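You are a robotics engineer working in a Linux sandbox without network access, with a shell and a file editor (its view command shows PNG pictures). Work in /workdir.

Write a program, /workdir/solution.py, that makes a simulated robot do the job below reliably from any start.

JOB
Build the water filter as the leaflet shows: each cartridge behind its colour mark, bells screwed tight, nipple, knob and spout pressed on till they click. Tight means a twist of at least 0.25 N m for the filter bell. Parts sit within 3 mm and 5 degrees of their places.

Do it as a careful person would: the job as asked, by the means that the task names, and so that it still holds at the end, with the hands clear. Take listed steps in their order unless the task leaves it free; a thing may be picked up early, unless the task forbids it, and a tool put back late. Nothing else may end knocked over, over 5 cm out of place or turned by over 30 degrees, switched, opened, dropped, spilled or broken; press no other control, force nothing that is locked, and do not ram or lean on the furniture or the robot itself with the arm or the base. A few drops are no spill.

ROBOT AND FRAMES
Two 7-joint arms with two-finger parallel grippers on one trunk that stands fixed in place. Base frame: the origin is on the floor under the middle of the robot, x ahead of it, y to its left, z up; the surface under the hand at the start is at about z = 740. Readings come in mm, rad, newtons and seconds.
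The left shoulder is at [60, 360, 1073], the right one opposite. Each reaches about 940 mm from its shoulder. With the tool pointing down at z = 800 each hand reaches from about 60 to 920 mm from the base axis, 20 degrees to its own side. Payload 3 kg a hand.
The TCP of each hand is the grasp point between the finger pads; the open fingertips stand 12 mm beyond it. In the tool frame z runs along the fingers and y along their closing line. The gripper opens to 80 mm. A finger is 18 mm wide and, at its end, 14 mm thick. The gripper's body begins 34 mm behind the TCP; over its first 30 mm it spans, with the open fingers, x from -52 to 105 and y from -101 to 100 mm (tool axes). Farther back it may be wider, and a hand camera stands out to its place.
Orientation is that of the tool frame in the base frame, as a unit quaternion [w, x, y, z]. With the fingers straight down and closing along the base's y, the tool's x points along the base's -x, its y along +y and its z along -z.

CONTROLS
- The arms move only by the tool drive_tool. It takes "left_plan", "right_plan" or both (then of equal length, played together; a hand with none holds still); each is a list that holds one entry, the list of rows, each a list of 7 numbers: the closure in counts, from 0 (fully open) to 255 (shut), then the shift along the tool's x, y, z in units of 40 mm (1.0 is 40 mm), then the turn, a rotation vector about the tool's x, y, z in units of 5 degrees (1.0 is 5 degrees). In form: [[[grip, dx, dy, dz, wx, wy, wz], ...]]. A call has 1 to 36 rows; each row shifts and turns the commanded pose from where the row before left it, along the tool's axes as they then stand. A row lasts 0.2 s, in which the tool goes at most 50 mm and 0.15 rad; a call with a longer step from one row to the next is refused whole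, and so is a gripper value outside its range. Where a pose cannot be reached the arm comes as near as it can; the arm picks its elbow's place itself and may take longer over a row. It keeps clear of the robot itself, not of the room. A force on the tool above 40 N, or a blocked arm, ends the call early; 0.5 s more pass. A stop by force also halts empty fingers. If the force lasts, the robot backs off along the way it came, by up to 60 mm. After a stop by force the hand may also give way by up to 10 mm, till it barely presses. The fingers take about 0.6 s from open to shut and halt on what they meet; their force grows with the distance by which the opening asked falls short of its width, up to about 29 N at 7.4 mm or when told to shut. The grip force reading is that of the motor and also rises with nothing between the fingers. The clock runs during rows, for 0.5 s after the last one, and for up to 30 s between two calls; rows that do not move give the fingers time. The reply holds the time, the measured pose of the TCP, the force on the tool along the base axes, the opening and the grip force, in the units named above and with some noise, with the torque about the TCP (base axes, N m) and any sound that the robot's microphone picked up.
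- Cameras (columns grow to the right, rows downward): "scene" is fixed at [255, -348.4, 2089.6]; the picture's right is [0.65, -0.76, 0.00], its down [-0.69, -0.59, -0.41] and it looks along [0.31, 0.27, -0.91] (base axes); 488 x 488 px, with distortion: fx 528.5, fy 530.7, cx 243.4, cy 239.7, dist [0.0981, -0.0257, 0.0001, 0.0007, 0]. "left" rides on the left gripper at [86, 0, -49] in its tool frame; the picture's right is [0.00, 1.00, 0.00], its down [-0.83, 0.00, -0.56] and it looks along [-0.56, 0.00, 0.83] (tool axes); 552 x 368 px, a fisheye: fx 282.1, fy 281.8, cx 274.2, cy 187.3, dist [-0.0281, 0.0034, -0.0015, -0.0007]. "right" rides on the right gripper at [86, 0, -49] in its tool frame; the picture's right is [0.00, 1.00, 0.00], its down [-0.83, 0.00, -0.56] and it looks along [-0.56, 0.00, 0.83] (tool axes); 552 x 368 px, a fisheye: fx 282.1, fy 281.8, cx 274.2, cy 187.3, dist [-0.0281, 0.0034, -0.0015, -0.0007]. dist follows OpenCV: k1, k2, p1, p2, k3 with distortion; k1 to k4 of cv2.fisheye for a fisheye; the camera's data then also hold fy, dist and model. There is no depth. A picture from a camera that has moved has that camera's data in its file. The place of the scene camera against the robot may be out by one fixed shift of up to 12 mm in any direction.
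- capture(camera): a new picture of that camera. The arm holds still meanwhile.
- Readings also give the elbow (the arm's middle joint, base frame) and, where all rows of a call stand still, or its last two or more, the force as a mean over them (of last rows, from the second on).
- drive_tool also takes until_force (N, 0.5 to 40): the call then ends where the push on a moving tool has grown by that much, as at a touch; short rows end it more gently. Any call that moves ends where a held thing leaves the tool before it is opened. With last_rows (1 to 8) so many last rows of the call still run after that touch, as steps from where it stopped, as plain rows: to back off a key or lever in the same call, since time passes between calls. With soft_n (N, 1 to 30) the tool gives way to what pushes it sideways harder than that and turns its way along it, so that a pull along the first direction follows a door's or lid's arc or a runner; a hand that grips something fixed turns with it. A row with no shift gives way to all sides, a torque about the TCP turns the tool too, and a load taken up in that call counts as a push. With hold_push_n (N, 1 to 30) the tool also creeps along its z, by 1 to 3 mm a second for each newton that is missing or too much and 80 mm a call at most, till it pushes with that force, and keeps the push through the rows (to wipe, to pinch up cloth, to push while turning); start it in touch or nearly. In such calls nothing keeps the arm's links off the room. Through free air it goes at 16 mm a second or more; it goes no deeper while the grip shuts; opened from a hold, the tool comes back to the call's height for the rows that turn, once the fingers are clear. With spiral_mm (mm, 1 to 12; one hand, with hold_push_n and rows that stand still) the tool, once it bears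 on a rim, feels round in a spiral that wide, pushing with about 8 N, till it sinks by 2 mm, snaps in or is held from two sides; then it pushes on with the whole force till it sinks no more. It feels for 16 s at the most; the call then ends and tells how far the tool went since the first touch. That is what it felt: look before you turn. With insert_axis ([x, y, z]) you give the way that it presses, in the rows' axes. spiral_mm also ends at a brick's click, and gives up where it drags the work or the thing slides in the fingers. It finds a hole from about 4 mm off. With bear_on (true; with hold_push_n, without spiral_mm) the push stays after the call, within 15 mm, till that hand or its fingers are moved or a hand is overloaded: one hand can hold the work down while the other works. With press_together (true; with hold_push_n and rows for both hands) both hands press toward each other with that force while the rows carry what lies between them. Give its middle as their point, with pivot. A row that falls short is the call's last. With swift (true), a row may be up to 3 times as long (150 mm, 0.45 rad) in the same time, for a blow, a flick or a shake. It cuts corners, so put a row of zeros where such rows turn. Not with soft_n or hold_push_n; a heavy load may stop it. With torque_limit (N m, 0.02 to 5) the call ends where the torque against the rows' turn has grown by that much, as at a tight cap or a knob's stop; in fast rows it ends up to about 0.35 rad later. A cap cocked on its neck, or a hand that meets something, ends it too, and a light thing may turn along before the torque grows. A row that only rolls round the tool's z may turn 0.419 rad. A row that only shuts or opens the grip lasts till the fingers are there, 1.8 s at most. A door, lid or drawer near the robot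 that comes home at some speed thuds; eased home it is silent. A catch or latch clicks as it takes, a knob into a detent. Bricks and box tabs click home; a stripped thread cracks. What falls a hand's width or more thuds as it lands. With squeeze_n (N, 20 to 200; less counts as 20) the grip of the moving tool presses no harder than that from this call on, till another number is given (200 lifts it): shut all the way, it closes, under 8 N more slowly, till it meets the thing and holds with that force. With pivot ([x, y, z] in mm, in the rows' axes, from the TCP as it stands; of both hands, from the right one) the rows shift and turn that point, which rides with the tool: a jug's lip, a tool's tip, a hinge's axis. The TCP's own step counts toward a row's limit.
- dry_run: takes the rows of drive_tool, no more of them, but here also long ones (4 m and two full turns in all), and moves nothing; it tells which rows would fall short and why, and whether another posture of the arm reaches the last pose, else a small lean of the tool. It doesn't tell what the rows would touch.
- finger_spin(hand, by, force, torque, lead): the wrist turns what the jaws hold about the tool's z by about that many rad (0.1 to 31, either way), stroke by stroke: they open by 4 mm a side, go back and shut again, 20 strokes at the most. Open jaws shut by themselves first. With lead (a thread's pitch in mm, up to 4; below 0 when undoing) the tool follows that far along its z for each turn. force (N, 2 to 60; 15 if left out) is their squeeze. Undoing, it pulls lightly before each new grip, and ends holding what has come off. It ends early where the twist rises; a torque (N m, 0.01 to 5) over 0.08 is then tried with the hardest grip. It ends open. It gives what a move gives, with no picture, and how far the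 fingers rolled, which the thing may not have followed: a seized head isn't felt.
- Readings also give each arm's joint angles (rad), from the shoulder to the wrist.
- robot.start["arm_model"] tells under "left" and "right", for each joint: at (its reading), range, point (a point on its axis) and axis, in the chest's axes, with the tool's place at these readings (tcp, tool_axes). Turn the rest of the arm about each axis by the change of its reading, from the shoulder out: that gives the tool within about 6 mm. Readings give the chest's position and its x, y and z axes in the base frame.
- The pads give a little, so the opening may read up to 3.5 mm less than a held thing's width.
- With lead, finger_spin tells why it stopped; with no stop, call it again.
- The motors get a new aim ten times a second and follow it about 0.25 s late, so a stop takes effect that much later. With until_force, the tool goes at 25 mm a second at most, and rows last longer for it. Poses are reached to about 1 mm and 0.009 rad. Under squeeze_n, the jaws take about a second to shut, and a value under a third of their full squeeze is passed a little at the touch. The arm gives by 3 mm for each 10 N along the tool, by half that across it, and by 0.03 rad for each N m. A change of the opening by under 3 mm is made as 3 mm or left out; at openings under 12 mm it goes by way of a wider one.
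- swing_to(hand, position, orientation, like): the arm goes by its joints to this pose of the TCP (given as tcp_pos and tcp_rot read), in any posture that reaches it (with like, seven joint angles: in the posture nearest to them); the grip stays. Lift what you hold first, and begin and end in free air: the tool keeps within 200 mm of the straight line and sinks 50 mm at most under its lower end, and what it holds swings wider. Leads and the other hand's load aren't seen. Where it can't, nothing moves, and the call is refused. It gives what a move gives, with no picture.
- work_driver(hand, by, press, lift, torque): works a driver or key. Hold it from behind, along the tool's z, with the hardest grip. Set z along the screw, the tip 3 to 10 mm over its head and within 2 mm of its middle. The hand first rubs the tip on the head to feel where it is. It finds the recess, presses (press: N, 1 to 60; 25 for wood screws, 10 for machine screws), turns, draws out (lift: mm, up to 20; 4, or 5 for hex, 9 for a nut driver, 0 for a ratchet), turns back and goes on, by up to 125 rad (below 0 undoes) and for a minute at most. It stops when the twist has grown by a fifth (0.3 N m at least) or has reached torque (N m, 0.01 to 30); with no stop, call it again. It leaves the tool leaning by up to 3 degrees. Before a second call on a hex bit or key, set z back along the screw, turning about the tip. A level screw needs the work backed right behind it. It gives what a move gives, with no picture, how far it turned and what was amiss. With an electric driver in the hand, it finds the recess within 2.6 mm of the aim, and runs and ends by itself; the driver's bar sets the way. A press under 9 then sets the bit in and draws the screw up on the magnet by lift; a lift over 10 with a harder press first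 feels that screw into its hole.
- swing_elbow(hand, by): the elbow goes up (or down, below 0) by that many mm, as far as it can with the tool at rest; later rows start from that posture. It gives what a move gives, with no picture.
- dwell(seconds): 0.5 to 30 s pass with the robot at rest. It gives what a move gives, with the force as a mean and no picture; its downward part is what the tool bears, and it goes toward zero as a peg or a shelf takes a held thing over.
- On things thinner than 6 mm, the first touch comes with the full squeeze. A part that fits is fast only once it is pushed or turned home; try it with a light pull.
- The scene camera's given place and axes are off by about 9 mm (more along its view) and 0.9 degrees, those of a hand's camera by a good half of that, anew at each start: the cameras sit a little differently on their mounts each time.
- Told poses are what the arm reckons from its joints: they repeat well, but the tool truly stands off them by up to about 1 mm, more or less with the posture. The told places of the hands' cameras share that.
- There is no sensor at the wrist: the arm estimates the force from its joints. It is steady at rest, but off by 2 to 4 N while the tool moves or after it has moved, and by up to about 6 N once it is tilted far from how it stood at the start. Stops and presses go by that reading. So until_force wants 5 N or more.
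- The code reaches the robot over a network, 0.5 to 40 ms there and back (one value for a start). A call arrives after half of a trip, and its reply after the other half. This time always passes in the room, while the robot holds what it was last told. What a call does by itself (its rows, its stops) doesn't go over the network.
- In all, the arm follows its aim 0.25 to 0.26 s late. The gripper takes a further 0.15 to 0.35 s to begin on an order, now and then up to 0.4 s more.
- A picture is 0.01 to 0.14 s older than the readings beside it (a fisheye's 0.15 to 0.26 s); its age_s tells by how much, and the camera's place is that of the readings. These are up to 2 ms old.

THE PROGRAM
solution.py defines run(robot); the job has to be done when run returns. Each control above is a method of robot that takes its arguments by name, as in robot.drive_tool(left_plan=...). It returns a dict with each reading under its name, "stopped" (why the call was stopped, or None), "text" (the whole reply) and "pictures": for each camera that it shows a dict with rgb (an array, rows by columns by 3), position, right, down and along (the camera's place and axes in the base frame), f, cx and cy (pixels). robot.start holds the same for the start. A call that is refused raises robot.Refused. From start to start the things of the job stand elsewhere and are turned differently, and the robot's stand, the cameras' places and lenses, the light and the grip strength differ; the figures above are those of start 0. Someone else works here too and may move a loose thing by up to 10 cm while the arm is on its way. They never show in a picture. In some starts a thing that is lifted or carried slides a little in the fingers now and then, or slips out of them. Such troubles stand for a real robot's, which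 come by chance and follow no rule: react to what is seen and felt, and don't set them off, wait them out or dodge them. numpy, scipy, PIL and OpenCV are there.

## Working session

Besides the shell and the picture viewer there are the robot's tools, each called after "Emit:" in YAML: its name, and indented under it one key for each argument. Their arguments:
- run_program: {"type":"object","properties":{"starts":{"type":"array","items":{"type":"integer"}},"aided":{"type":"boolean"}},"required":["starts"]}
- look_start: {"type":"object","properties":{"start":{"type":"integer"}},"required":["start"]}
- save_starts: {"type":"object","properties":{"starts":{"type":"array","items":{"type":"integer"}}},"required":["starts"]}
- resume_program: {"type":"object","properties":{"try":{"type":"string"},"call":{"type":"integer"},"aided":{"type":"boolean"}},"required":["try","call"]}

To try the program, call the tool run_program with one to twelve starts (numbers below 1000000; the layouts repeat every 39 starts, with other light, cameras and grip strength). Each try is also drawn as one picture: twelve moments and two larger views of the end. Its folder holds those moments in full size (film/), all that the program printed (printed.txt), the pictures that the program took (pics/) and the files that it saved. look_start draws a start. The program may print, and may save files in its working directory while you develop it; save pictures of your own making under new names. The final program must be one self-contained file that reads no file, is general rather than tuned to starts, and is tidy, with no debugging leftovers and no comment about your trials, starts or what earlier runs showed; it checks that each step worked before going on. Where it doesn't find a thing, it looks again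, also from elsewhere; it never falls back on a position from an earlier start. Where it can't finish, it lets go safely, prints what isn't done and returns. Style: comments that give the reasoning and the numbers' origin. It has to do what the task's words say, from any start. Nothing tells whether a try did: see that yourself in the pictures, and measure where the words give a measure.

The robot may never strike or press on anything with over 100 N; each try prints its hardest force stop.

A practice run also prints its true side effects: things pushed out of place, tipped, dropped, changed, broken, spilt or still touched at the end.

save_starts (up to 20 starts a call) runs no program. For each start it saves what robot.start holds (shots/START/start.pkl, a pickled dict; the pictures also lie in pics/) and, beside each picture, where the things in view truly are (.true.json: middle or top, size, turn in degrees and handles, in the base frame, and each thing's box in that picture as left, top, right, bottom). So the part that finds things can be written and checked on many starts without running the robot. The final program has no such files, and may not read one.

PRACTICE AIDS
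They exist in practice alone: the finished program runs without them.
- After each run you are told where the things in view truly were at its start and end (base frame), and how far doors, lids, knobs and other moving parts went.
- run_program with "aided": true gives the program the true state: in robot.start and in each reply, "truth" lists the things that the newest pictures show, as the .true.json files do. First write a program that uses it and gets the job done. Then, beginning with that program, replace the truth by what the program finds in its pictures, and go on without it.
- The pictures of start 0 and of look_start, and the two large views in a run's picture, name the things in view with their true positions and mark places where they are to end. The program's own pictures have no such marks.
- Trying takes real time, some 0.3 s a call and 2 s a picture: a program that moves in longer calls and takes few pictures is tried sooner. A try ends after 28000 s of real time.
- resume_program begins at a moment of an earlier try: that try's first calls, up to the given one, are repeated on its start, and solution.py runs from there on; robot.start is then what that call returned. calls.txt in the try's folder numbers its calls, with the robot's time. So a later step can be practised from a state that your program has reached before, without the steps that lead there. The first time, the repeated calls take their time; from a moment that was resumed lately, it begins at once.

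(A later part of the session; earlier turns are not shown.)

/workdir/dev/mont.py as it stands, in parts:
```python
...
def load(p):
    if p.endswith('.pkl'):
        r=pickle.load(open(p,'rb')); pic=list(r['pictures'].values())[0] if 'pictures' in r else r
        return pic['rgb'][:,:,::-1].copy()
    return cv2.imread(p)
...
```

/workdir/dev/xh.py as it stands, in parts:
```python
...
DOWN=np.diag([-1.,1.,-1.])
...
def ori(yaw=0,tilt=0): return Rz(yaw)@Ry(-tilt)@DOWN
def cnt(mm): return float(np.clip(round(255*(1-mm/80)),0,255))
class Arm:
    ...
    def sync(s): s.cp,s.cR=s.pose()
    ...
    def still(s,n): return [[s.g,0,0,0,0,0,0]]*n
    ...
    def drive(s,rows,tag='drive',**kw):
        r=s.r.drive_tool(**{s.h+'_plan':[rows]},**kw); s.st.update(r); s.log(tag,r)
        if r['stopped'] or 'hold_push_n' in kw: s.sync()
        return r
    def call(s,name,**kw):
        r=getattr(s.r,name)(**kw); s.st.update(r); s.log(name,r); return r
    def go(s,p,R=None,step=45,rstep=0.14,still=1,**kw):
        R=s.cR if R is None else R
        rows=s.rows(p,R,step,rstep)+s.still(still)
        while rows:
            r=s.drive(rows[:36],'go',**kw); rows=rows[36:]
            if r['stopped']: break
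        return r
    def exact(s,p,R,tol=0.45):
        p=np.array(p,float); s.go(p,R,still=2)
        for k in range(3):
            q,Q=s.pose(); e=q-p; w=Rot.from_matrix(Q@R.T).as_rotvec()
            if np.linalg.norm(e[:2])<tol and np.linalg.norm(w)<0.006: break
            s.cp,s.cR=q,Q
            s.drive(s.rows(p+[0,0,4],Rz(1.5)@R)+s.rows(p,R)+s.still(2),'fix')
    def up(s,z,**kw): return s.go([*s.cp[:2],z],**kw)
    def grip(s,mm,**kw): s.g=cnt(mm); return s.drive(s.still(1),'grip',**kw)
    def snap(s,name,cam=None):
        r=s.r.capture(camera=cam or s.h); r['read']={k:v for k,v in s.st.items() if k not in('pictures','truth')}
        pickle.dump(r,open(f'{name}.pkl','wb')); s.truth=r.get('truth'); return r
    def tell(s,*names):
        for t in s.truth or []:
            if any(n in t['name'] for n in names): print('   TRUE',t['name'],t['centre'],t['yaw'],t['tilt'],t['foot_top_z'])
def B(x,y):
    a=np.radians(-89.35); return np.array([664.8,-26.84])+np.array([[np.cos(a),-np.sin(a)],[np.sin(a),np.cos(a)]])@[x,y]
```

```bash
cd /workdir; cat $(ls -d runs/* | tail -1)/printed.txt | sed 's/ p\[[^]]*\]//' | cut -c1-220
```

```text
203.1 r finger_spin e[-1.8 -0.5 -6.2][-0.53  0.8  32.16] F[-1.4, 0.4, 0.2] M[-0.06, -0.08, 0.1] o72.6 g0.1 ['fingers rolled: 12.008', 'strokes: 5']
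    [([667.0, -26.0, 769.0], -89.0), ([690.0, 60.0, 838.0], -55.0)]
204.9 r go e[ 0.1  0.4 -0.5][ 0.11 -0.11  0.34] F[-0.5, -0.9, 0.2] M[0.06, 0.01, 0.12] o72.6 g0.1 
206.8 r grip e[ 0.2  0.5 -0.4][ 0.11 -0.11  0.34] F[0.0, -0.8, 0.2] M[0.23, -0.1, 0.15] o57.5 g29.0 
207.9 r drive e[ 0.2  0.5 -0.5][ 0.11 -0.11 -2.64] F[-0.9, -0.5, 0.3] M[0.08, 0.03, 0.07] o57.5 g29.1 
209.0 r drive e[ 0.5  0.4 -0.6][ 0.11 -0.11 -5.84] F[-1.4, -0.9, 0.1] M[0.2, -0.02, 0.14] o57.5 g28.9 
    [([667.0, -26.0, 769.0], -89.0), ([690.0, 60.0, 838.0], -62.0)]
210.2 r drive e[ 0.5  0.4 -0.6][ 0.11 -0.11 -8.95] F[-1.3, -0.9, 0.2] M[-0.04, -0.1, 0.11] o57.5 g28.9 
211.4 r drive e[ 0.5  0.5 -0.6][  0.11  -0.11 -11.93] F[-1.1, -1.1, 0.3] M[0.03, -0.05, 0.15] o57.5 g28.6 
    [([667.0, -26.0, 769.0], -89.0), ([690.0, 60.0, 838.0], -68.0)]
212.5 r drive e[ 0.5  0.5 -0.7][  0.11  -0.11 -14.82] F[-1.9, -0.3, 0.0] M[0.09, -0.05, -0.03] o57.5 g29.2 
213.7 r drive e[ 0.5  0.6 -0.7][  0.12  -0.12 -17.72] F[-1.3, -0.3, 0.1] M[0.15, -0.01, -0.05] o57.5 g28.7 
    [([667.0, -26.0, 769.0], -89.0), ([690.0, 60.0, 838.0], -73.0)]
214.9 r drive e[ 0.5  0.6 -0.7][  0.12  -0.12 -20.62] F[-1.5, -1.2, 0.3] M[0.13, 0.03, 0.04] o57.5 g28.9 
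216.0 r drive e[ 0.5  0.7 -0.7][  0.12  -0.12 -23.65] F[-0.7, -0.8, 0.3] M[0.09, 0.0, 0.07] o57.5 g28.7 
    [([667.0, -26.0, 769.0], -89.0), ([690.0, 60.0, 838.0], -79.0)]
217.2 r drive e[ 0.5  0.7 -0.8][  0.12  -0.12 -26.71] F[-0.9, -0.5, 0.0] M[0.18, -0.01, 0.08] o57.5 g28.9 
218.3 r drive e[ 0.6  0.7 -0.8][  0.12  -0.12 -29.66] F[-1.0, -0.4, -0.9] M[0.13, 0.01, 0.09] o57.5 g28.5 
    [([667.0, -26.0, 769.0], -89.0), ([690.0, 60.0, 838.0], -85.0)]
219.5 r drive e[ 0.6  0.8 -0.8][  0.    -0.12 -32.77] F[-2.2, -1.5, -1.2] M[0.59, -0.44, 0.21] o57.5 g28.9 
220.7 r drive e[ 0.6  0.8 -0.8][  0.    -0.12 -35.38] F[-0.9, -0.1, -0.7] M[0.24, -0.14, 0.33] o57.5 g28.7 
    [([667.0, -26.0, 769.0], -89.0), ([690.0, 60.0, 838.0], -91.0)]
221.8 r drive e[ 0.6  0.9 -0.8][  0.    -0.12 -38.07] F[-1.7, -1.1, 0.4] M[0.01, -0.03, 0.51] o57.5 g28.6 
223.0 r drive e[ 0.6  0.9 -0.8][  0.    -0.12 -40.35] F[1.9, 2.1, -0.3] M[0.09, -0.26, 0.84] o57.5 g28.6 
    [([667.0, -26.0, 769.0], -89.0), ([690.0, 60.0, 838.0], -96.0)]
224.2 r drive e[ 0.2  1.4 -0.7][  0.    -0.12 -43.07] F[-1.2, 3.1, -0.2] M[-0.34, 0.25, 0.9] o57.5 g28.8 
225.3 r drive e[ 0.3  1.5 -0.6][  0.    -0.12 -46.41] F[-0.3, 4.3, 0.7] M[-0.06, -0.07, 0.78] o57.5 g28.7 
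    [([667.0, -26.0, 769.0], -89.0), ([690.0, 60.0, 838.0], -98.0)]
226.5 r drive e[ 0.3  1.8 -0.5][  0.12   0.   -49.69] F[0.6, 5.7, 0.0] M[-0.32, 0.31, 0.56] o57.5 g28.6 
227.6 r drive e[ 1.2  1.  -0.3][  0.36   0.   -52.87] F[0.1, 3.2, 0.3] M[0.22, -0.34, 0.6] o57.1 g28.0 
    [([667.0, -27.0, 769.0], -89.0), ([690.0, 60.0, 838.0], -98.0)]
228.8 r drive e[ 0.8  2.1 -0.6][  0.36   0.   -55.64] F[1.5, 5.5, 0.0] M[-0.35, 0.2, 0.62] o57.3 g29.1 
230.0 r drive e[ 1.1  1.9 -0.6][  0.36  -0.12 -58.57] F[1.0, 4.9, 1.8] M[-0.41, 0.24, 0.69] o57.5 g28.9 
    [([667.0, -27.0, 769.0], -90.0), ([691.0, 60.0, 838.0], -98.0)]
231.2 r drive e[ 1.5  1.3 -0.2][  0.36   0.   -61.59] F[1.7, 4.2, 1.4] M[-0.03, 0.06, 0.68] o57.3 g28.6 
232.3 r drive e[ 1.3  1.7 -0.2][  0.36   0.   -64.01] F[0.2, 4.8, 2.2] M[-0.22, 0.33, 0.97] o57.3 g28.8 
    [([667.0, -27.0, 769.0], -90.0), ([691.0, 59.0, 838.0], -99.0)]
```

```bash
cd /workdir; cat dev/xh.py > solution.py; cat >> solution.py <<'E'
def run(robot):
    st=dict(robot.dwell(seconds=.5)); L=Arm(robot,'left',st); R=Arm(robot,'right',st); R.g=255.
    def screw():
        for i in range(6):
            R.sync(); p=R.cp.copy()
            if i:
                R.grip(70); R.sync()
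                R.drive([[R.g,0,0,0,0,0,-4.5]]*8+R.still(1)); R.grip(0,squeeze_n=20)
            n=8 if i else 3
            r=R.drive([[255,0,0,3.5*22.5/360/40,0,0,4.5]]*n+R.still(1),torque_limit=0.3)
            if r['stopped'] or i==3: break
        R.call('finger_spin',hand='right',by=6,force=20,torque=0.45,lead=3.5); R.sync(); R.g=cnt(72)
        R.up(950); R.snap('x'); R.tell('bell','base')
    screw()
    R.go([600,-250,1000],DOWN)
    x,y,k=784,368,2; O=ori(0)
    L.go([x,y,900],O); L.exact([x,y,860],O); L.up(825)
    L.grip(0,squeeze_n=200); L.up(1000); 
    c=B((k-1)*86.44,25.94)
    L.go([*c,1000],O); L.exact([*c,886],O); L.up(852,step=5,until_force=6)
    L.grip(56); L.up(960); L.go([600,300,1000],DOWN)
    for k,(x,y) in ((1,(753.6,-328)),(2,(756.6,-416))):
        R.grip(72); R.go([x,y,950],O); R.exact([x,y,885],O); R.up(855); R.grip(0,squeeze_n=200); R.up(1030)
        c=B((k-1)*86.44,25.94)
        R.go([*c,1030],O); R.exact([*c,990],O); R.exact([*c,908],O); R.up(880,step=5,until_force=6)
        screw()
    R.go([560,-250,1000],DOWN)
E
```

```text
(no output)
```

Emit:
resume_program:
  try: "runs/008_start0"
  call: 125
  aided: true

```text
start 0: the program ran to its end; ended at 377 s after 95 calls; force stops 0; side effects: none; picture: runs/011_start0/film.png
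truly, at the start (base frame, mm): filter base middle [667.0, -27.0, 769.0], turned -89.0 degrees; seal ring middle [598.0, 386.0, 754.0], turned -96.0 degrees; sediment cartridge middle [776.0, 279.0, 792.0], turned -96.0 degrees; seal ring middle [589.0, 299.0, 754.0], turned -96.0 degrees; carbon cartridge middle [766.0, 191.0, 792.0], turned -96.0 degrees; seal ring middle [579.0, 211.0, 754.0], turned -96.0 degrees; ceramic cartridge middle [785.0, 366.0, 792.0], turned -96.0 degrees; filter bell middle [750.0, -240.0, 804.0], turned -88.0 degrees; filter bell middle [754.0, -328.0, 804.0], turned -88.0 degrees; filter bell middle [757.0, -416.0, 804.0], turned -88.0 degrees; hose nipple middle [679.0, 219.0, 770.0], turned -96.0 degrees; swan spout middle [601.0, -386.0, 817.0], turned 2.0 degrees; tap knob middle [576.0, -265.0, 755.0], turned -88.0 degrees; aluminium tray middle [686.0, 288.0, 749.0], turned -96.0 degrees; baking tray middle [669.0, -332.0, 749.0], turned -88.0 degrees
truly, at the end (base frame, mm): filter base middle [668.0, -27.0, 769.0], turned -91.0 degrees; seal ring middle [691.0, -113.0, 776.0], turned -91.0 degrees; sediment cartridge middle [692.0, 58.0, 822.0], turned -98.0 degrees; seal ring middle [692.0, -28.0, 776.0], turned -91.0 degrees; carbon cartridge middle [691.0, -28.0, 822.0], turned -97.0 degrees; seal ring middle [693.0, 58.0, 776.0], turned -93.0 degrees; ceramic cartridge middle [691.0, -113.0, 822.0], turned -106.0 degrees; filter bell middle [693.0, 59.0, 838.0], turned -99.0 degrees; filter bell middle [692.0, -27.0, 838.0], turned -99.0 degrees; filter bell middle [691.0, -113.0, 838.0], turned -98.0 degrees; hose nipple middle [679.0, 219.0, 770.0], turned -96.0 degrees; swan spout middle [601.0, -386.0, 817.0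], turned 2.0 degrees; tap knob middle [576.0, -265.0, 755.0], turned -88.0 degrees; aluminium tray middle [686.0, 288.0, 749.0], turned -96.0 degrees; baking tray middle [669.0, -332.0, 749.0], turned -88.0 degrees; yellow t-shirt middle [810.0, 583.0, 766.0], its own corners (two of the hem, then the upper outer ends) [[775.0, 600.0, 742.0], [761.0, 581.0, 742.0], [809.0, 496.0, 741.0], [723.0, 680.0, 741.0]], the middle of its top edge [820.0, 636.0, 741.0], 24% lying open
much as was asked; the commanded pose now lies on the row's line, as far along as the tool got"]
326.4 r drive p[ 691.2 -113.4  895.1] e[ 0.2  0.3 -0.9][  0.07  -0.14 -67.41] F[-4.1, -2.1, 1.4] M[0.07, -0.02, 0.02] o57.5 g29.0 
328.0 r grip p[ 691.1 -113.4  895.1] e[-0.1  0.   0. ][-0.    0.    0.16] F[-0.9, -0.2, 0.1] M[0.06, 0.01, 0.03] o70.6 g0.0 
330.3 r drive p[ 691.5 -112.6  895. ] e[ 0.4  0.8 -0.1][ -0.55   0.15 179.84] F[-1.8, 0.6, 0.5] M[0.11, -0.13, 0.09] o70.6 g0.1 
332.4 r grip p[ 691.  -112.9  894.9] e[-0.1  0.5 -0.2][ -0.3    0.2  179.84] F[-5.2, -0.4, 0.1] M[0.13, -0.23, 0.16] o57.6 g17.9 
334.7 r drive p[ 691.7 -114.7  893.4] e[ 0.6 -1.3 -1.7][ 0.03  0.25 -0.73] F[-2.0, -2.5, -0.2] M[0.07, 0.01, 0.02] o57.6 g17.5 
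335.9 r grip p[ 691.9 -112.8  893.7] e[0.2 1.9 0.3][0.06 0.1  0.57] F[-1.9, -0.2, 0.2] M[0.13, -0.14, 0.05] o69.7 g0.1 
338.2 r drive p[ 691.6 -112.8  894.5] e[-0.3  0.   0.8][  0.2    0.3  179.84] F[-0.1, 0.0, 0.4] M[-0.01, 0.16, 0.04] o69.7 g0.1 
340.2 r grip p[ 691.1 -112.8  894.6] e[-0.8  0.   0.9][  0.2    0.3  179.68] F[-0.8, -0.2, 0.0] M[0.02, 0.15, 0.07] o57.6 g17.6 
342.5 r drive p[ 691.8 -114.5  893. ] e[-0.1 -1.7 -0.7][-0.13 -0.19 -0.41] F[-2.7, -2.7, 2.4] M[0.1, -0.13, 0.09] o57.6 g17.5 
343.9 r grip p[ 691.7 -114.6  892.9] e[-0.1 -0.1 -0.1][ 0.   -0.   -0.25] F[-0.9, 0.3, -0.5] M[0.09, -0.11, 0.17] o69.5 g0.0 
346.2 r drive p[ 692.1 -112.6  892.7] e[ 0.4  2.  -0.2][  -0.25   -0.05 -179.33] F[-2.1, -0.1, 0.3] M[0.03, -0.11, 0.09] o69.5 g0.1 
348.3 r grip p[ 691.  -112.9  892.8] e[-0.7  1.7 -0.1][  -0.3    -0.45 -179.49] F[-3.9, -2.2, 0.9] M[0.03, 0.3, 0.16] o57.6 g17.2 
350.6 r drive p[ 691.5 -114.3  890.9] e[-0.2  0.3 -2. ][ 0.13 -0.22  0.25] F[-3.0, -2.9, 0.7] M[0.09, -0.02, 0.16] o57.6 g17.4 
373.9 r finger_spin p[ 691.6 -113.8  890.6] e[-0.1  0.8 -2.3][ -0.14   0.32 108.32] F[-0.9, -0.8, 0.5] M[0.08, -0.07, 0.1] o72.4 g0.1 ['fingers rolled: 2.094', 'strokes: 3', 'stopped: the twist at the wrist rose to the torque asked for']
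375.0 r go p[ 691.2 -113.7  949.7] e[-0.4  0.1 -0.3][0. 0. 0.] F[-1.2, -0.2, -0.9] M[0.15, -0.27, -0.04] o72.4 g0.1 
   TRUE filter base [668.0, -27.0, 769.0] -91.0 0 [740.0, 798.0]
   TRUE filter bell [693.0, 59.0, 838.0] -99.0 0 [778.0, 898.0]
   TRUE filter bell [692.0, -27.0, 838.0] -99.0 0 [778.0, 898.0]
   TRUE filter bell [691.0, -113.0, 838.0] -98.0 0 [778.0, 898.0]
377.0 r go p[ 559.6 -250.1 1000.5] e[-0.4 -0.1  0.5][-0.23 -0.11 -0.11] F[-0.6, -0.2, 0.1] M[0.06, 0.0, 0.02] o72.4 g0.1
```

```bash
cd /workdir; D=$(ls -d runs/* | tail -1); cat $D/printed.txt | grep "drive\|spin\|stopped\|TRUE" | sed 's/ e\[[^]]*\]\[[^]]*\]//' | cut -c1-220; tail -1 $D/calls.txt
```

```text
154.9 r drive p[690.6  58.9 895.4] F[1.2, -2.9, 0.3] M[0.1, -0.09, 0.11] o57.5 g28.8 
158.4 r drive p[690.6  60.  895.3] F[-0.6, -0.9, 0.7] M[0.05, 0.12, 0.05] o70.6 g0.1 
162.6 r drive p[690.7  58.3 893.7] F[0.0, -3.2, 0.5] M[0.13, -0.04, 0.08] o57.6 g17.0 
166.1 r drive p[690.8  59.6 894.3] F[-0.5, -0.2, 0.6] M[-0.04, 0.01, 0.11] o69.5 g0.0 
170.4 r drive p[690.6  58.5 892.5] F[1.6, -2.2, 1.5] M[0.0, 0.01, 0.12] o57.6 g17.6 
173.7 r drive p[691.   59.5 892. ] F[-1.2, -1.8, -0.6] M[0.16, -0.11, -0.02] o69.5 g0.0 
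178.5 r drive p[690.5  59.  890.4] F[0.3, -1.9, -0.1] M[-0.06, 0.02, 0.0] o57.6 g17.6 
202.1 r finger_spin p[691.1  58.9 889.8] F[-0.9, 0.0, 1.0] M[-0.05, -0.08, 0.07] o72.4 g0.1 ['fingers rolled: 2.007', 'strokes: 3', 'stopped: the twist at the wrist rose to the torque asked for']
   TRUE filter base [667.0, -27.0, 769.0] -90.0 0 [740.0, 798.0]
   TRUE filter bell [690.0, 59.0, 838.0] -98.0 0 [778.0, 898.0]
   TRUE filter bell [754.0, -328.0, 804.0] -88.0 0 [744.0, 864.0]
   TRUE filter bell [757.0, -416.0, 804.0] -88.0 0 [744.0, 864.0]
226.7 l go p[ 691.6 -112.9  854.2] F[-1.1, 1.8, 0.9] M[-0.26, -0.04, 0.26] o34.7 g28.9 ["stopped in row 8 (left hand): the force on the tool changed by as much as was asked; the commanded pose now lies on the row's line,
250.0 r go p[691.4 -27.3 896.2] F[-1.0, -1.0, 2.1] M[0.23, 0.05, 0.24] o57.5 g28.8 ["stopped in row 5 (right hand): the force on the tool changed by as much as was asked; the commanded pose now lies on the row's line, as
251.4 r drive p[691.2 -27.7 896. ] F[1.1, -2.0, -0.3] M[0.17, 0.13, 0.12] o57.5 g28.9 
254.8 r drive p[690.9 -27.8 895.4] F[-1.8, -0.2, 0.0] M[0.12, -0.05, 0.12] o70.6 g0.0 
259.2 r drive p[691.2 -27.4 893.7] F[-1.4, 0.1, -0.6] M[0.02, -0.25, 0.02] o57.6 g17.4 
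262.5 r drive p[691.3 -27.4 894.2] F[-0.8, -0.7, 0.3] M[0.12, 0.06, 0.05] o69.7 g0.0 
267.1 r drive p[691.2 -27.5 892.6] F[0.2, 0.5, 0.0] M[-0.11, 0.15, 0.01] o57.6 g17.4 
270.4 r drive p[691.  -27.2 892.2] F[-1.3, -0.4, 0.8] M[-0.03, -0.23, 0.1] o69.7 g0.1 
275.1 r drive p[691.4 -27.4 891. ] F[1.3, -2.7, 0.8] M[0.1, 0.01, 0.15] o57.6 g16.9 
299.5 r finger_spin p[692.  -27.3 889.9] F[-1.2, 0.2, 0.2] M[0.04, -0.09, -0.03] o72.6 g0.2 ['fingers rolled: 2.304', 'strokes: 3', 'stopped: the twist at the wrist rose to the torque asked for']
   TRUE filter base [667.0, -27.0, 769.0] -90.0 0 [740.0, 798.0]
   TRUE filter bell [691.0, 59.0, 838.0] -98.0 0 [778.0, 898.0]
   TRUE filter bell [691.0, -27.0, 838.0] -99.0 0 [778.0, 898.0]
   TRUE filter bell [757.0, -416.0, 804.0] -88.0 0 [744.0, 864.0]
325.1 r go p[ 691.  -113.7  896. ] F[-4.3, -2.2, 0.5] M[-0.02, -0.05, 0.25] o57.5 g28.3 ["stopped in row 4 (right hand): the force on the tool changed by as much as was asked; the commanded pose now lies on the row's lin
326.4 r drive p[ 691.2 -113.4  895.1] F[-4.1, -2.1, 1.4] M[0.07, -0.02, 0.02] o57.5 g29.0 
330.3 r drive p[ 691.5 -112.6  895. ] F[-1.8, 0.6, 0.5] M[0.11, -0.13, 0.09] o70.6 g0.1 
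334.7 r drive p[ 691.7 -114.7  893.4] F[-2.0, -2.5, -0.2] M[0.07, 0.01, 0.02] o57.6 g17.5 
338.2 r drive p[ 691.6 -112.8  894.5] F[-0.1, 0.0, 0.4] M[-0.01, 0.16, 0.04] o69.7 g0.1 
342.5 r drive p[ 691.8 -114.5  893. ] F[-2.7, -2.7, 2.4] M[0.1, -0.13, 0.09] o57.6 g17.5 
346.2 r drive p[ 692.1 -112.6  892.7] F[-2.1, -0.1, 0.3] M[0.03, -0.11, 0.09] o69.5 g0.1 
350.6 r drive p[ 691.5 -114.3  890.9] F[-3.0, -2.9, 0.7] M[0.09, -0.02, 0.16] o57.6 g17.4 
373.9 r finger_spin p[ 691.6 -113.8  890.6] F[-0.9, -0.8, 0.5] M[0.08, -0.07, 0.1] o72.4 g0.1 ['fingers rolled: 2.094', 'strokes: 3', 'stopped: the twist at the wrist rose to the torque asked for']
   TRUE filter base [668.0, -27.0, 769.0] -91.0 0 [740.0, 798.0]
   TRUE filter bell [693.0, 59.0, 838.0] -99.0 0 [778.0, 898.0]
   TRUE filter bell [692.0, -27.0, 838.0] -99.0 0 [778.0, 898.0]
   TRUE filter bell [691.0, -113.0, 838.0] -98.0 0 [778.0, 898.0]
220 377.0 s drive_tool
```

```bash
cd /workdir; ls; ls dev runs; cat dev/xh.py; cat dev/geo.py
```

```text
dev
pics
runs
shots
solution.py
start0
v
dev:
crop.py
explore_head.py
fitbase.py
fitbase2.py
fitlib.py
geo.py
mont.py
p0.pkl
rect.py
xh.py

runs:
003_start0
004_start0
005_start0
006_start0
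007_start0
008_start0
009_start0
010_start0
011_start0
import numpy as np, cv2, json, pickle, time
from scipy.spatial.transform import Rotation as Rot
np.set_printoptions(suppress=True,precision=2,linewidth=200)
DOWN=np.diag([-1.,1.,-1.])
def Rz(d): return Rot.from_euler('z',d,degrees=True).as_matrix()
def Ry(d): return Rot.from_euler('y',d,degrees=True).as_matrix()
def Rx(d): return Rot.from_euler('x',d,degrees=True).as_matrix()
def ori(yaw=0,tilt=0): return Rz(yaw)@Ry(-tilt)@DOWN
def cnt(mm): return float(np.clip(round(255*(1-mm/80)),0,255))
class Arm:
    def __init__(s,robot,h,st):
        s.r=robot; s.h=h; s.st=st; s.g=cnt(st[h+'_opening']); s.sync()
    def sync(s): s.cp,s.cR=s.pose()
    def rd(s,k): return s.st[s.h+'_'+k]
    def pose(s):
        q=s.rd('tcp_rot'); return np.array(s.rd('tcp_pos'),float),Rot.from_quat([q[1],q[2],q[3],q[0]]).as_matrix()
    def rows(s,p,R,step=45,rstep=0.14):
        d=np.array(p,float)-s.cp; w=Rot.from_matrix(s.cR.T@R).as_rotvec()
        n=int(max(1,np.ceil(np.linalg.norm(d)/step),np.ceil(np.linalg.norm(w)/rstep)))
        out=[];Rc=s.cR
        for i in range(n):
            out.append([s.g,*(Rc.T@d/n/40),*(np.degrees(w/n)/5)]); Rc=Rc@Rot.from_rotvec(w/n).as_matrix()
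        s.cp=np.array(p,float); s.cR=R
        return [[float(x) for x in r] for r in out]
    def still(s,n): return [[s.g,0,0,0,0,0,0]]*n
    def log(s,tag,r):
        p,R=s.pose(); extra=[l for l in r['text'].split('\n') if not l.startswith(('left','right','chest','time'))]
        extra=[l[:260] for l in extra if not l.startswith('stops so')]
        print(f"{s.st['time_s']:.1f} {s.h[0]} {tag} p{p} e{p-s.cp}{np.degrees(Rot.from_matrix(R@s.cR.T).as_rotvec())} F{s.rd('wrist_force')} M{s.rd('moment')} o{s.rd('opening')} g{s.rd('grasp_force')}",extra or '')
    def drive(s,rows,tag='drive',**kw):
        r=s.r.drive_tool(**{s.h+'_plan':[rows]},**kw); s.st.update(r); s.log(tag,r)
        if r['stopped'] or 'hold_push_n' in kw: s.sync()
        return r
    def call(s,name,**kw):
        r=getattr(s.r,name)(**kw); s.st.update(r); s.log(name,r); return r
    def go(s,p,R=None,step=45,rstep=0.14,still=1,**kw):
        R=s.cR if R is None else R
        rows=s.rows(p,R,step,rstep)+s.still(still)
        while rows:
            r=s.drive(rows[:36],'go',**kw); rows=rows[36:]
            if r['stopped']: break
        return r
    def exact(s,p,R,tol=0.45):
        p=np.array(p,float); s.go(p,R,still=2)
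        for k in range(3):
            q,Q=s.pose(); e=q-p; w=Rot.from_matrix(Q@R.T).as_rotvec()
            if np.linalg.norm(e[:2])<tol and np.linalg.norm(w)<0.006: break
            s.cp,s.cR=q,Q
            s.drive(s.rows(p+[0,0,4],Rz(1.5)@R)+s.rows(p,R)+s.still(2),'fix')
    def up(s,z,**kw): return s.go([*s.cp[:2],z],**kw)
    def grip(s,mm,**kw): s.g=cnt(mm); return s.drive(s.still(1),'grip',**kw)
    def snap(s,name,cam=None):
        r=s.r.capture(camera=cam or s.h); r['read']={k:v for k,v in s.st.items() if k not in('pictures','truth')}
        pickle.dump(r,open(f'{name}.pkl','wb')); s.truth=r.get('truth'); return r
    def tell(s,*names):
        for t in s.truth or []:
            if any(n in t['name'] for n in names): print('   TRUE',t['name'],t['centre'],t['yaw'],t['tilt'],t['foot_top_z'])
def B(x,y):
    a=np.radians(-89.35); return np.array([664.8,-26.84])+np.array([[np.cos(a),-np.sin(a)],[np.sin(a),np.cos(a)]])@[x,y]
import numpy as np, cv2, pickle, json
from scipy.spatial.transform import Rotation as Rot
np.set_printoptions(suppress=True,precision=2,linewidth=200)
def loadpic(p):
    if p.endswith('.pkl'):
        r=pickle.load(open(p,'rb')); return list(r['pictures'].values())[0]
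    d=json.load(open(p[:-4]+'.json')); d['rgb']=cv2.imread(p)[:,:,::-1].copy(); return d
class Cam:
    def __init__(s,pic,corr=np.zeros(6)):
        s.pic=pic; s.rgb=pic['rgb']
        R=np.array([pic['right'],pic['down'],pic['along']]).T
        u,_,vt=np.linalg.svd(R); s.R0=u@vt; s.p0=np.array(pic['position'],float)
        s.f=np.array([pic['f'],pic['fy']]); s.c=np.array([pic['cx'],pic['cy']]); s.k=np.array(pic['dist'])
        s.set(corr)
    def set(s,corr):
        s.p=s.p0+s.R0@corr[:3]; s.R=s.R0@Rot.from_rotvec(np.radians(corr[3:6])).as_matrix(); return s
    def proj(s,P):
        X=(np.asarray(P,float)-s.p)@s.R; r=np.hypot(X[...,0],X[...,1])+1e-9; t=np.arctan2(r,X[...,2]); t2=t*t
        td=t*(1+t2*(s.k[0]+t2*(s.k[1]+t2*(s.k[2]+t2*s.k[3]))))
        return X[...,:2]*(td/r)[...,None]*s.f+s.c
    def ray(s,uv):
        m=(np.asarray(uv,float)-s.c)/s.f; td=np.linalg.norm(m,axis=-1)+1e-9; t=td.copy()
        for _ in range(8):
            t2=t*t; t=td/(1+t2*(s.k[0]+t2*(s.k[1]+t2*(s.k[2]+t2*s.k[3]))))
        return np.concatenate([m*(np.sin(t)/td)[...,None],np.cos(t)[...,None]],-1)@s.R.T
    def plane(s,uv,z):
        d=s.ray(uv); return s.p+d*((z-s.p[2])/d[...,2])[...,None]
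```

```bash
cd /workdir; cat dev/fitlib.py; cat dev/fitbase2.py; sed -n '/^def run/,$p' solution.py; cat dev/mont.py dev/crop.py
```

```text
from geo import *
from scipy.optimize import least_squares
from scipy.ndimage import map_coordinates
def prep(cam,sig=0.7):
    if not hasattr(cam,'img'):
        cam.img=cv2.GaussianBlur(np.sqrt(cam.rgb.astype(np.float32)+4)*16,(0,0),sig)
    return cam.img
def sample(img,uv):
    sh=uv.shape[:-1]; u=uv.reshape(-1,2)
    return np.stack([map_coordinates(img[...,c],[u[:,1],u[:,0]],order=1,mode='nearest') for c in range(3)],-1).reshape(*sh,3)
def circle(c,r,z,a):
    P=np.stack([c[0]+r*np.cos(a),c[1]+r*np.sin(a),np.full_like(a,z)],-1); T=np.stack([-np.sin(a),np.cos(a),0*a],-1); return P,T
def line(A,B,n):
    A=np.array(A,float);B=np.array(B,float);t=np.linspace(0,1,n)[:,None]; return A+(B-A)*t,np.tile((B-A)/np.linalg.norm(B-A),(n,1))
def sides(cam,c,r,z0,z1,n):
    d=cam.p[:2]-c[:2]; D=np.linalg.norm(d); a0=np.arctan2(d[1],d[0]); b=np.arccos(min(r/D,1)); out=[]
    for s in(-1,1):
        q=c[:2]+r*np.array([np.cos(a0+s*b),np.sin(a0+s*b)]); out.append(line([*q,z0],[*q,z1],n))
    return np.vstack([o[0] for o in out]),np.vstack([o[1] for o in out])
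def facing(cam,c): d=cam.p[:2]-c[:2]; return np.arctan2(d[1],d[0])
def fingermask(uv):
    u,v=uv[...,0],uv[...,1]
    return (u<6)|(u>545)|(v<4)|(v>363)|((v>268)&((u<175)|(u>355)))|(np.hypot(u-274,v-187)>290)
def find(cam,P,T,L):
    uv=cam.proj(P); t=cam.proj(P+0.1*T)-uv; t/=np.linalg.norm(t,axis=1,keepdims=True)+1e-9; n=np.stack([-t[:,1],t[:,0]],1)
    s=np.arange(-L-0.5,L+0.51,0.25); img=prep(cam)
    pr=sum(sample(img,uv[:,None]+s[None,:,None]*n[:,None]+k*t[:,None]) for k in(-1,0,1))/3
    g=np.linalg.norm(pr[:,4:]-pr[:,:-4],axis=2); s=s[2:-2]
    i=np.argmax(g*np.exp(-0.5*(s/L)**2),1); 
    for _ in range(3):
        i=np.clip(i,1,len(s)-2); r=np.arange(len(i)); i=i+np.argmax(np.stack([g[r,i-1],g[r,i],g[r,i+1]]),0)-1
    ok=(i>0)&(i<len(s)-1); i=np.clip(i,1,len(s)-2)
    a,b,c=g[r,i-1],g[r,i],g[r,i+1]; off=s[i]+0.25*np.clip(0.5*(a-c)/np.minimum(a-2*b+c,-1e-6),-1,1)
    ok&=(b>4)&~fingermask(uv)
    return uv+off[:,None]*n,n,ok,b
def fit(cams,model,par,free,Ls=(6,4,3,2,1.5,1.5),verbose=True,prior=None):
    par=dict(par); keys=list(free)
    def setp(x):
        p={**par,**dict(zip(keys,x))}
        for c in cams: c.set(np.array([p.get(c.hand+str(i),0) for i in range(6)]))
        return p
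    x=np.array([par.get(k,0.) for k in keys]); x0=x.copy(); sg=np.array([(prior or {}).get(k,20.) for k in keys])
    for L in Ls:
        p=setp(x); M=[]
        for c in cams:
            m=model(p,c); P=np.vstack([a[1][0] for a in m]);T=np.vstack([a[1][1] for a in m]); M.append(find(c,P,T,L))
        def res(x):
            p=setp(x); o=[]
            for c,(e,n,ok,b) in zip(cams,M):
                P=np.vstack([a[1][0] for a in model(p,c)]); o.append((((c.proj(P)-e)*n).sum(1)*np.minimum(1,b/15))[ok])
            return np.concatenate(o+[(x-x0)/sg])
        s=least_squares(res,x,loss='cauchy',f_scale=max(0.3,L/5),max_nfev=8); x=s.x
    p=setp(x)
    if verbose: print({k:round(float(p[k]),2) for k in keys},'med',np.median(np.abs(s.fun)).round(3),len(s.fun))
    return p
def draw(cam,m,sc=2):
    im=cv2.resize((255*(cam.rgb[:,:,::-1]/255.)**.75).astype(np.uint8),None,fx=sc,fy=sc,interpolation=cv2.INTER_CUBIC)
    for n,(P,T) in m:
        for u,v in (cam.proj(P)+.5)*sc-.5:
            if 0<=u<im.shape[1]-1 and 0<=v<im.shape[0]-1: im[int(round(v)),int(round(u))]=(0,0,255)
    return np.ascontiguousarray(im[::-1,::-1])
from fitbase import *
cams=[]
for h in('left','right'):
    for i in range(9):
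        c=Cam(loadpic(f'/workdir/runs/004_start0/cal_{h}{i}.pkl')); c.hand=h[0]; cams.append(c)
        r=pickle.load(open(f'/workdir/runs/004_start0/cal_{h}{i}.pkl','rb'))['read'];q=r[h+'_tcp_rot'];R=Rot.from_quat([*q[1:],q[0]]).as_matrix()
        print(h,i,R.T@(c.p0-r[h+'_tcp_pos']),np.degrees(Rot.from_matrix(R.T@c.R0).as_rotvec()))
P=dict(P0,pitch=85.5,ny=27,nr=23.3,nrb=23.3,ni=19.4,nh=13,sr=6.55,inx=-111.5,outx=111.5,fy=-39,vy=-39,inh=12.3,outh=12.8,ir=6.1,vx=42.7,vr=9.8,vh=5.7,vsr=3.75)
H=[h+str(i) for h in 'lr' for i in range(6)]
p=fit(cams,basemodel,P,H,Ls=(12,8,6,4))
G=['x','y','yaw','z','pitch','ny','nr','nrb','ni','nh','sr','inx','outx','fy','vy','inh','outh','ir','vx','vr','vh','vsr','or']
p=fit(cams,basemodel,p,H+G,Ls=(4,3,2,1.5))
pickle.dump(p,open('p0.pkl','wb'))
for c in cams:
    fit([c],basemodel,p,['x','y','z','yaw'],Ls=(2,1.5,1.5))
def run(robot):
    st=dict(robot.dwell(seconds=.5)); L=Arm(robot,'left',st); R=Arm(robot,'right',st); R.g=255.
    def screw():
        for i in range(6):
            R.sync(); p=R.cp.copy()
            if i:
                R.grip(70); R.sync()
                R.drive([[R.g,0,0,0,0,0,-4.5]]*8+R.still(1)); R.grip(0,squeeze_n=20)
            n=8 if i else 3
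            r=R.drive([[255,0,0,3.5*22.5/360/40,0,0,4.5]]*n+R.still(1),torque_limit=0.3)
            if r['stopped'] or i==3: break
        R.call('finger_spin',hand='right',by=6,force=20,torque=0.45,lead=3.5); R.sync(); R.g=cnt(72)
        R.up(950); R.snap('x'); R.tell('bell','base')
    screw()
    R.go([600,-250,1000],DOWN)
    x,y,k=784,368,2; O=ori(0)
    L.go([x,y,900],O); L.exact([x,y,860],O); L.up(825)
    L.grip(0,squeeze_n=200); L.up(1000); 
    c=B((k-1)*86.44,25.94)
    L.go([*c,1000],O); L.exact([*c,886],O); L.up(852,step=5,until_force=6)
    L.grip(56); L.up(960); L.go([600,300,1000],DOWN)
    for k,(x,y) in ((1,(753.6,-328)),(2,(756.6,-416))):
        R.grip(72); R.go([x,y,950],O); R.exact([x,y,885],O); R.up(855); R.grip(0,squeeze_n=200); R.up(1030)
        c=B((k-1)*86.44,25.94)
        R.go([*c,1030],O); R.exact([*c,990],O); R.exact([*c,908],O); R.up(880,step=5,until_force=6)
        screw()
    R.go([560,-250,1000],DOWN)
import sys,pickle,cv2,numpy as np
def load(p):
    if p.endswith('.pkl'):
        r=pickle.load(open(p,'rb')); pic=list(r['pictures'].values())[0] if 'pictures' in r else r
        return pic['rgb'][:,:,::-1].copy()
    return cv2.imread(p)
def mont(paths,out,cols=2,sc=1.8,rot=True):
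    ims=[]
    for p in paths:
        im=load(p)
        if rot: im=np.ascontiguousarray(im[::-1,::-1])
        im=cv2.resize(im,None,fx=sc,fy=sc,interpolation=cv2.INTER_CUBIC)
        cv2.putText(im,p.split('/')[-1],(5,20),0,0.7,(0,255,255),2); ims.append(im)
    while len(ims)%cols: ims.append(ims[0]*0)
    cv2.imwrite(out,np.vstack([np.hstack(ims[i:i+cols]) for i in range(0,len(ims),cols)]))
if __name__=='__main__':
    mont(sys.argv[4:],sys.argv[1],int(sys.argv[2]),float(sys.argv[3]))
import sys,cv2,numpy as np
sys.path.insert(0,'/workdir/dev')
from mont import load
def crop(p,x0,y0,w,h,sc,gam=1.0):
    im=np.ascontiguousarray(load(p)[::-1,::-1])[y0:y0+h,x0:x0+w]
    im=(255*(im/255.)**gam).astype(np.uint8)
    return cv2.resize(im,None,fx=sc,fy=sc,interpolation=cv2.INTER_CUBIC)
```

View /workdir/start0/pics/000_scene.png

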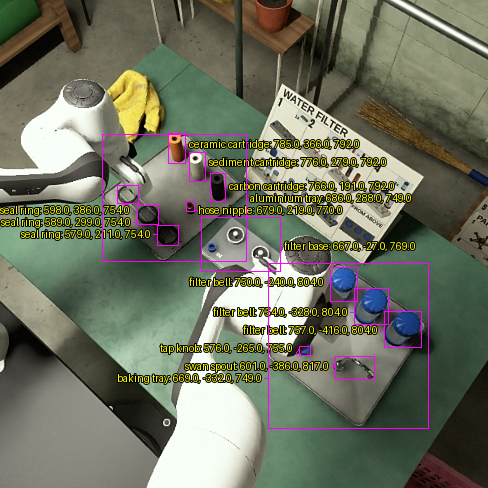

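```bash
cd /workdir; cat dev/fitbase.py; python3 -c "
import json
for t in json.load(open('shots/0/pics/000_scene.true.json')): print(t)
" | cut -c1-330; ls runs/011_start0 runs/003_start0 | head -80; tail -5 runs/011_start0/calls.txt | cut -c1-200
```

```text
from fitlib import *
def basemodel(p,cam):
    a=np.radians(p['yaw']);M=np.array([[np.cos(a),-np.sin(a)],[np.sin(a),np.cos(a)]]);o=np.array([p['x'],p['y']]); W=lambda x,y:o+M@[x,y]
    z=p['z'];m=[];A=np.linspace(0,2*np.pi,40,endpoint=False)
    for k in(-1,0,1):
        c=W(k*p['pitch'],p['ny']);f=facing(cam,c)
        m+=[('no',circle(c,p['nr'],z+p['nh'],f+np.pi+np.linspace(-1.9,1.9,30))),('ni',circle(c,p['ni'],z+p['nh'],f+np.linspace(-2.2,2.2,30))),('nb',circle(c,p['nrb'],z,f+np.linspace(-1.1,1.1,20))),
            ('ss',sides(cam,c,p['sr'],z+14,z+24,5))]
    for x,h in((p['inx'],p['inh']),(p['outx'],p['outh'])):
        c=W(x,p['fy']);f=facing(cam,c)
        m+=[('o',circle(c,p['or'],z+h,f+np.pi+np.linspace(-1.5,1.5,16))),('i',circle(c,p['ir'],z+h,A[::2])),('b',circle(c,p['or'],z,f+np.linspace(-1.2,1.2,14))),('s',sides(cam,c,p['or'],z+2,z+h-2,4))]
    c=W(p['vx'],p['vy']);f=facing(cam,c)
    m+=[('b',circle(c,p['vr'],z,f+np.linspace(-1.3,1.3,14))),('o',circle(c,p['vr'],z+p['vh'],f+np.pi+np.r_[np.linspace(-1.6,-.7,6),np.linspace(.7,1.6,6)])),('s',sides(cam,c,p['vsr'],z+7,z+15,5))]
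    hx,hy=p['hx'],p['hy']
    m+=[('e',line([*W(-hx+8,hy),z],[*W(hx-8,hy),z],30)),('e',line([*W(-hx,-hy+8),z],[*W(-hx,hy-8),z],15)),('e',line([*W(hx,-hy+8),z],[*W(hx,hy-8),z],15))]
    return m
P0=dict(x=667,y=-27,yaw=-89,z=770,pitch=85,ny=25,nr=24,nrb=24,ni=20,nh=15,sr=7,inx=-115,outx=115,fy=-42,vy=-42,inh=14,outh=14,ir=6.5,vx=45,vr=11,vh=5,vsr=4,hx=135,hy=65,**{'or':11})
if __name__=='__main__':
    cams=[Cam(loadpic(f'/workdir/runs/003_start0/base{i}.pkl')) for i in (0,1,3,4,5)]
    for c in cams: c.hand='l'
    H=['l%d'%i for i in range(6)]
    p=fit(cams,basemodel,P0,H,Ls=(14,10,8,6,4))
    G=['x','y','yaw','pitch','ny','nr','nrb','ni','nh','sr','inx','outx','fy','vy','inh','outh','ir','vx','vr','vh','vsr','or']
    p=fit(cams,basemodel,p,H+G,Ls=(5,4,3,2,2,1.5))
    cv2.imwrite('/workdir/v/a.png',np.vstack([draw(c,basemodel(p,c))[100:660] for c in (cams[0],cams[2])]))
time_s
things
runs/003_start0:
base0.pkl
base1.pkl
base2.pkl
base3.pkl
base4.pkl
base5.pkl
bell0.pkl
bell1.pkl
calls.txt
cart0.pkl
film
film.png
knob0.pkl
knob1.pkl
leaf0.pkl
leaf1.pkl
leaf2.pkl
leaf3.pkl
leaf4.pkl
nip0.pkl
nip1.pkl
pics
printed.txt
ring0.pkl
ring1.pkl
solution.py
spout0.pkl
spout1.pkl

runs/011_start0:
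calls.txt
film
film.png
pics
printed.txt
solution.py
x.pkl
216 350.6 s drive_tool
217 373.9 s finger_spin
218 375.0 s drive_tool
219 375.1 s capture
220 377.0 s drive_tool
```

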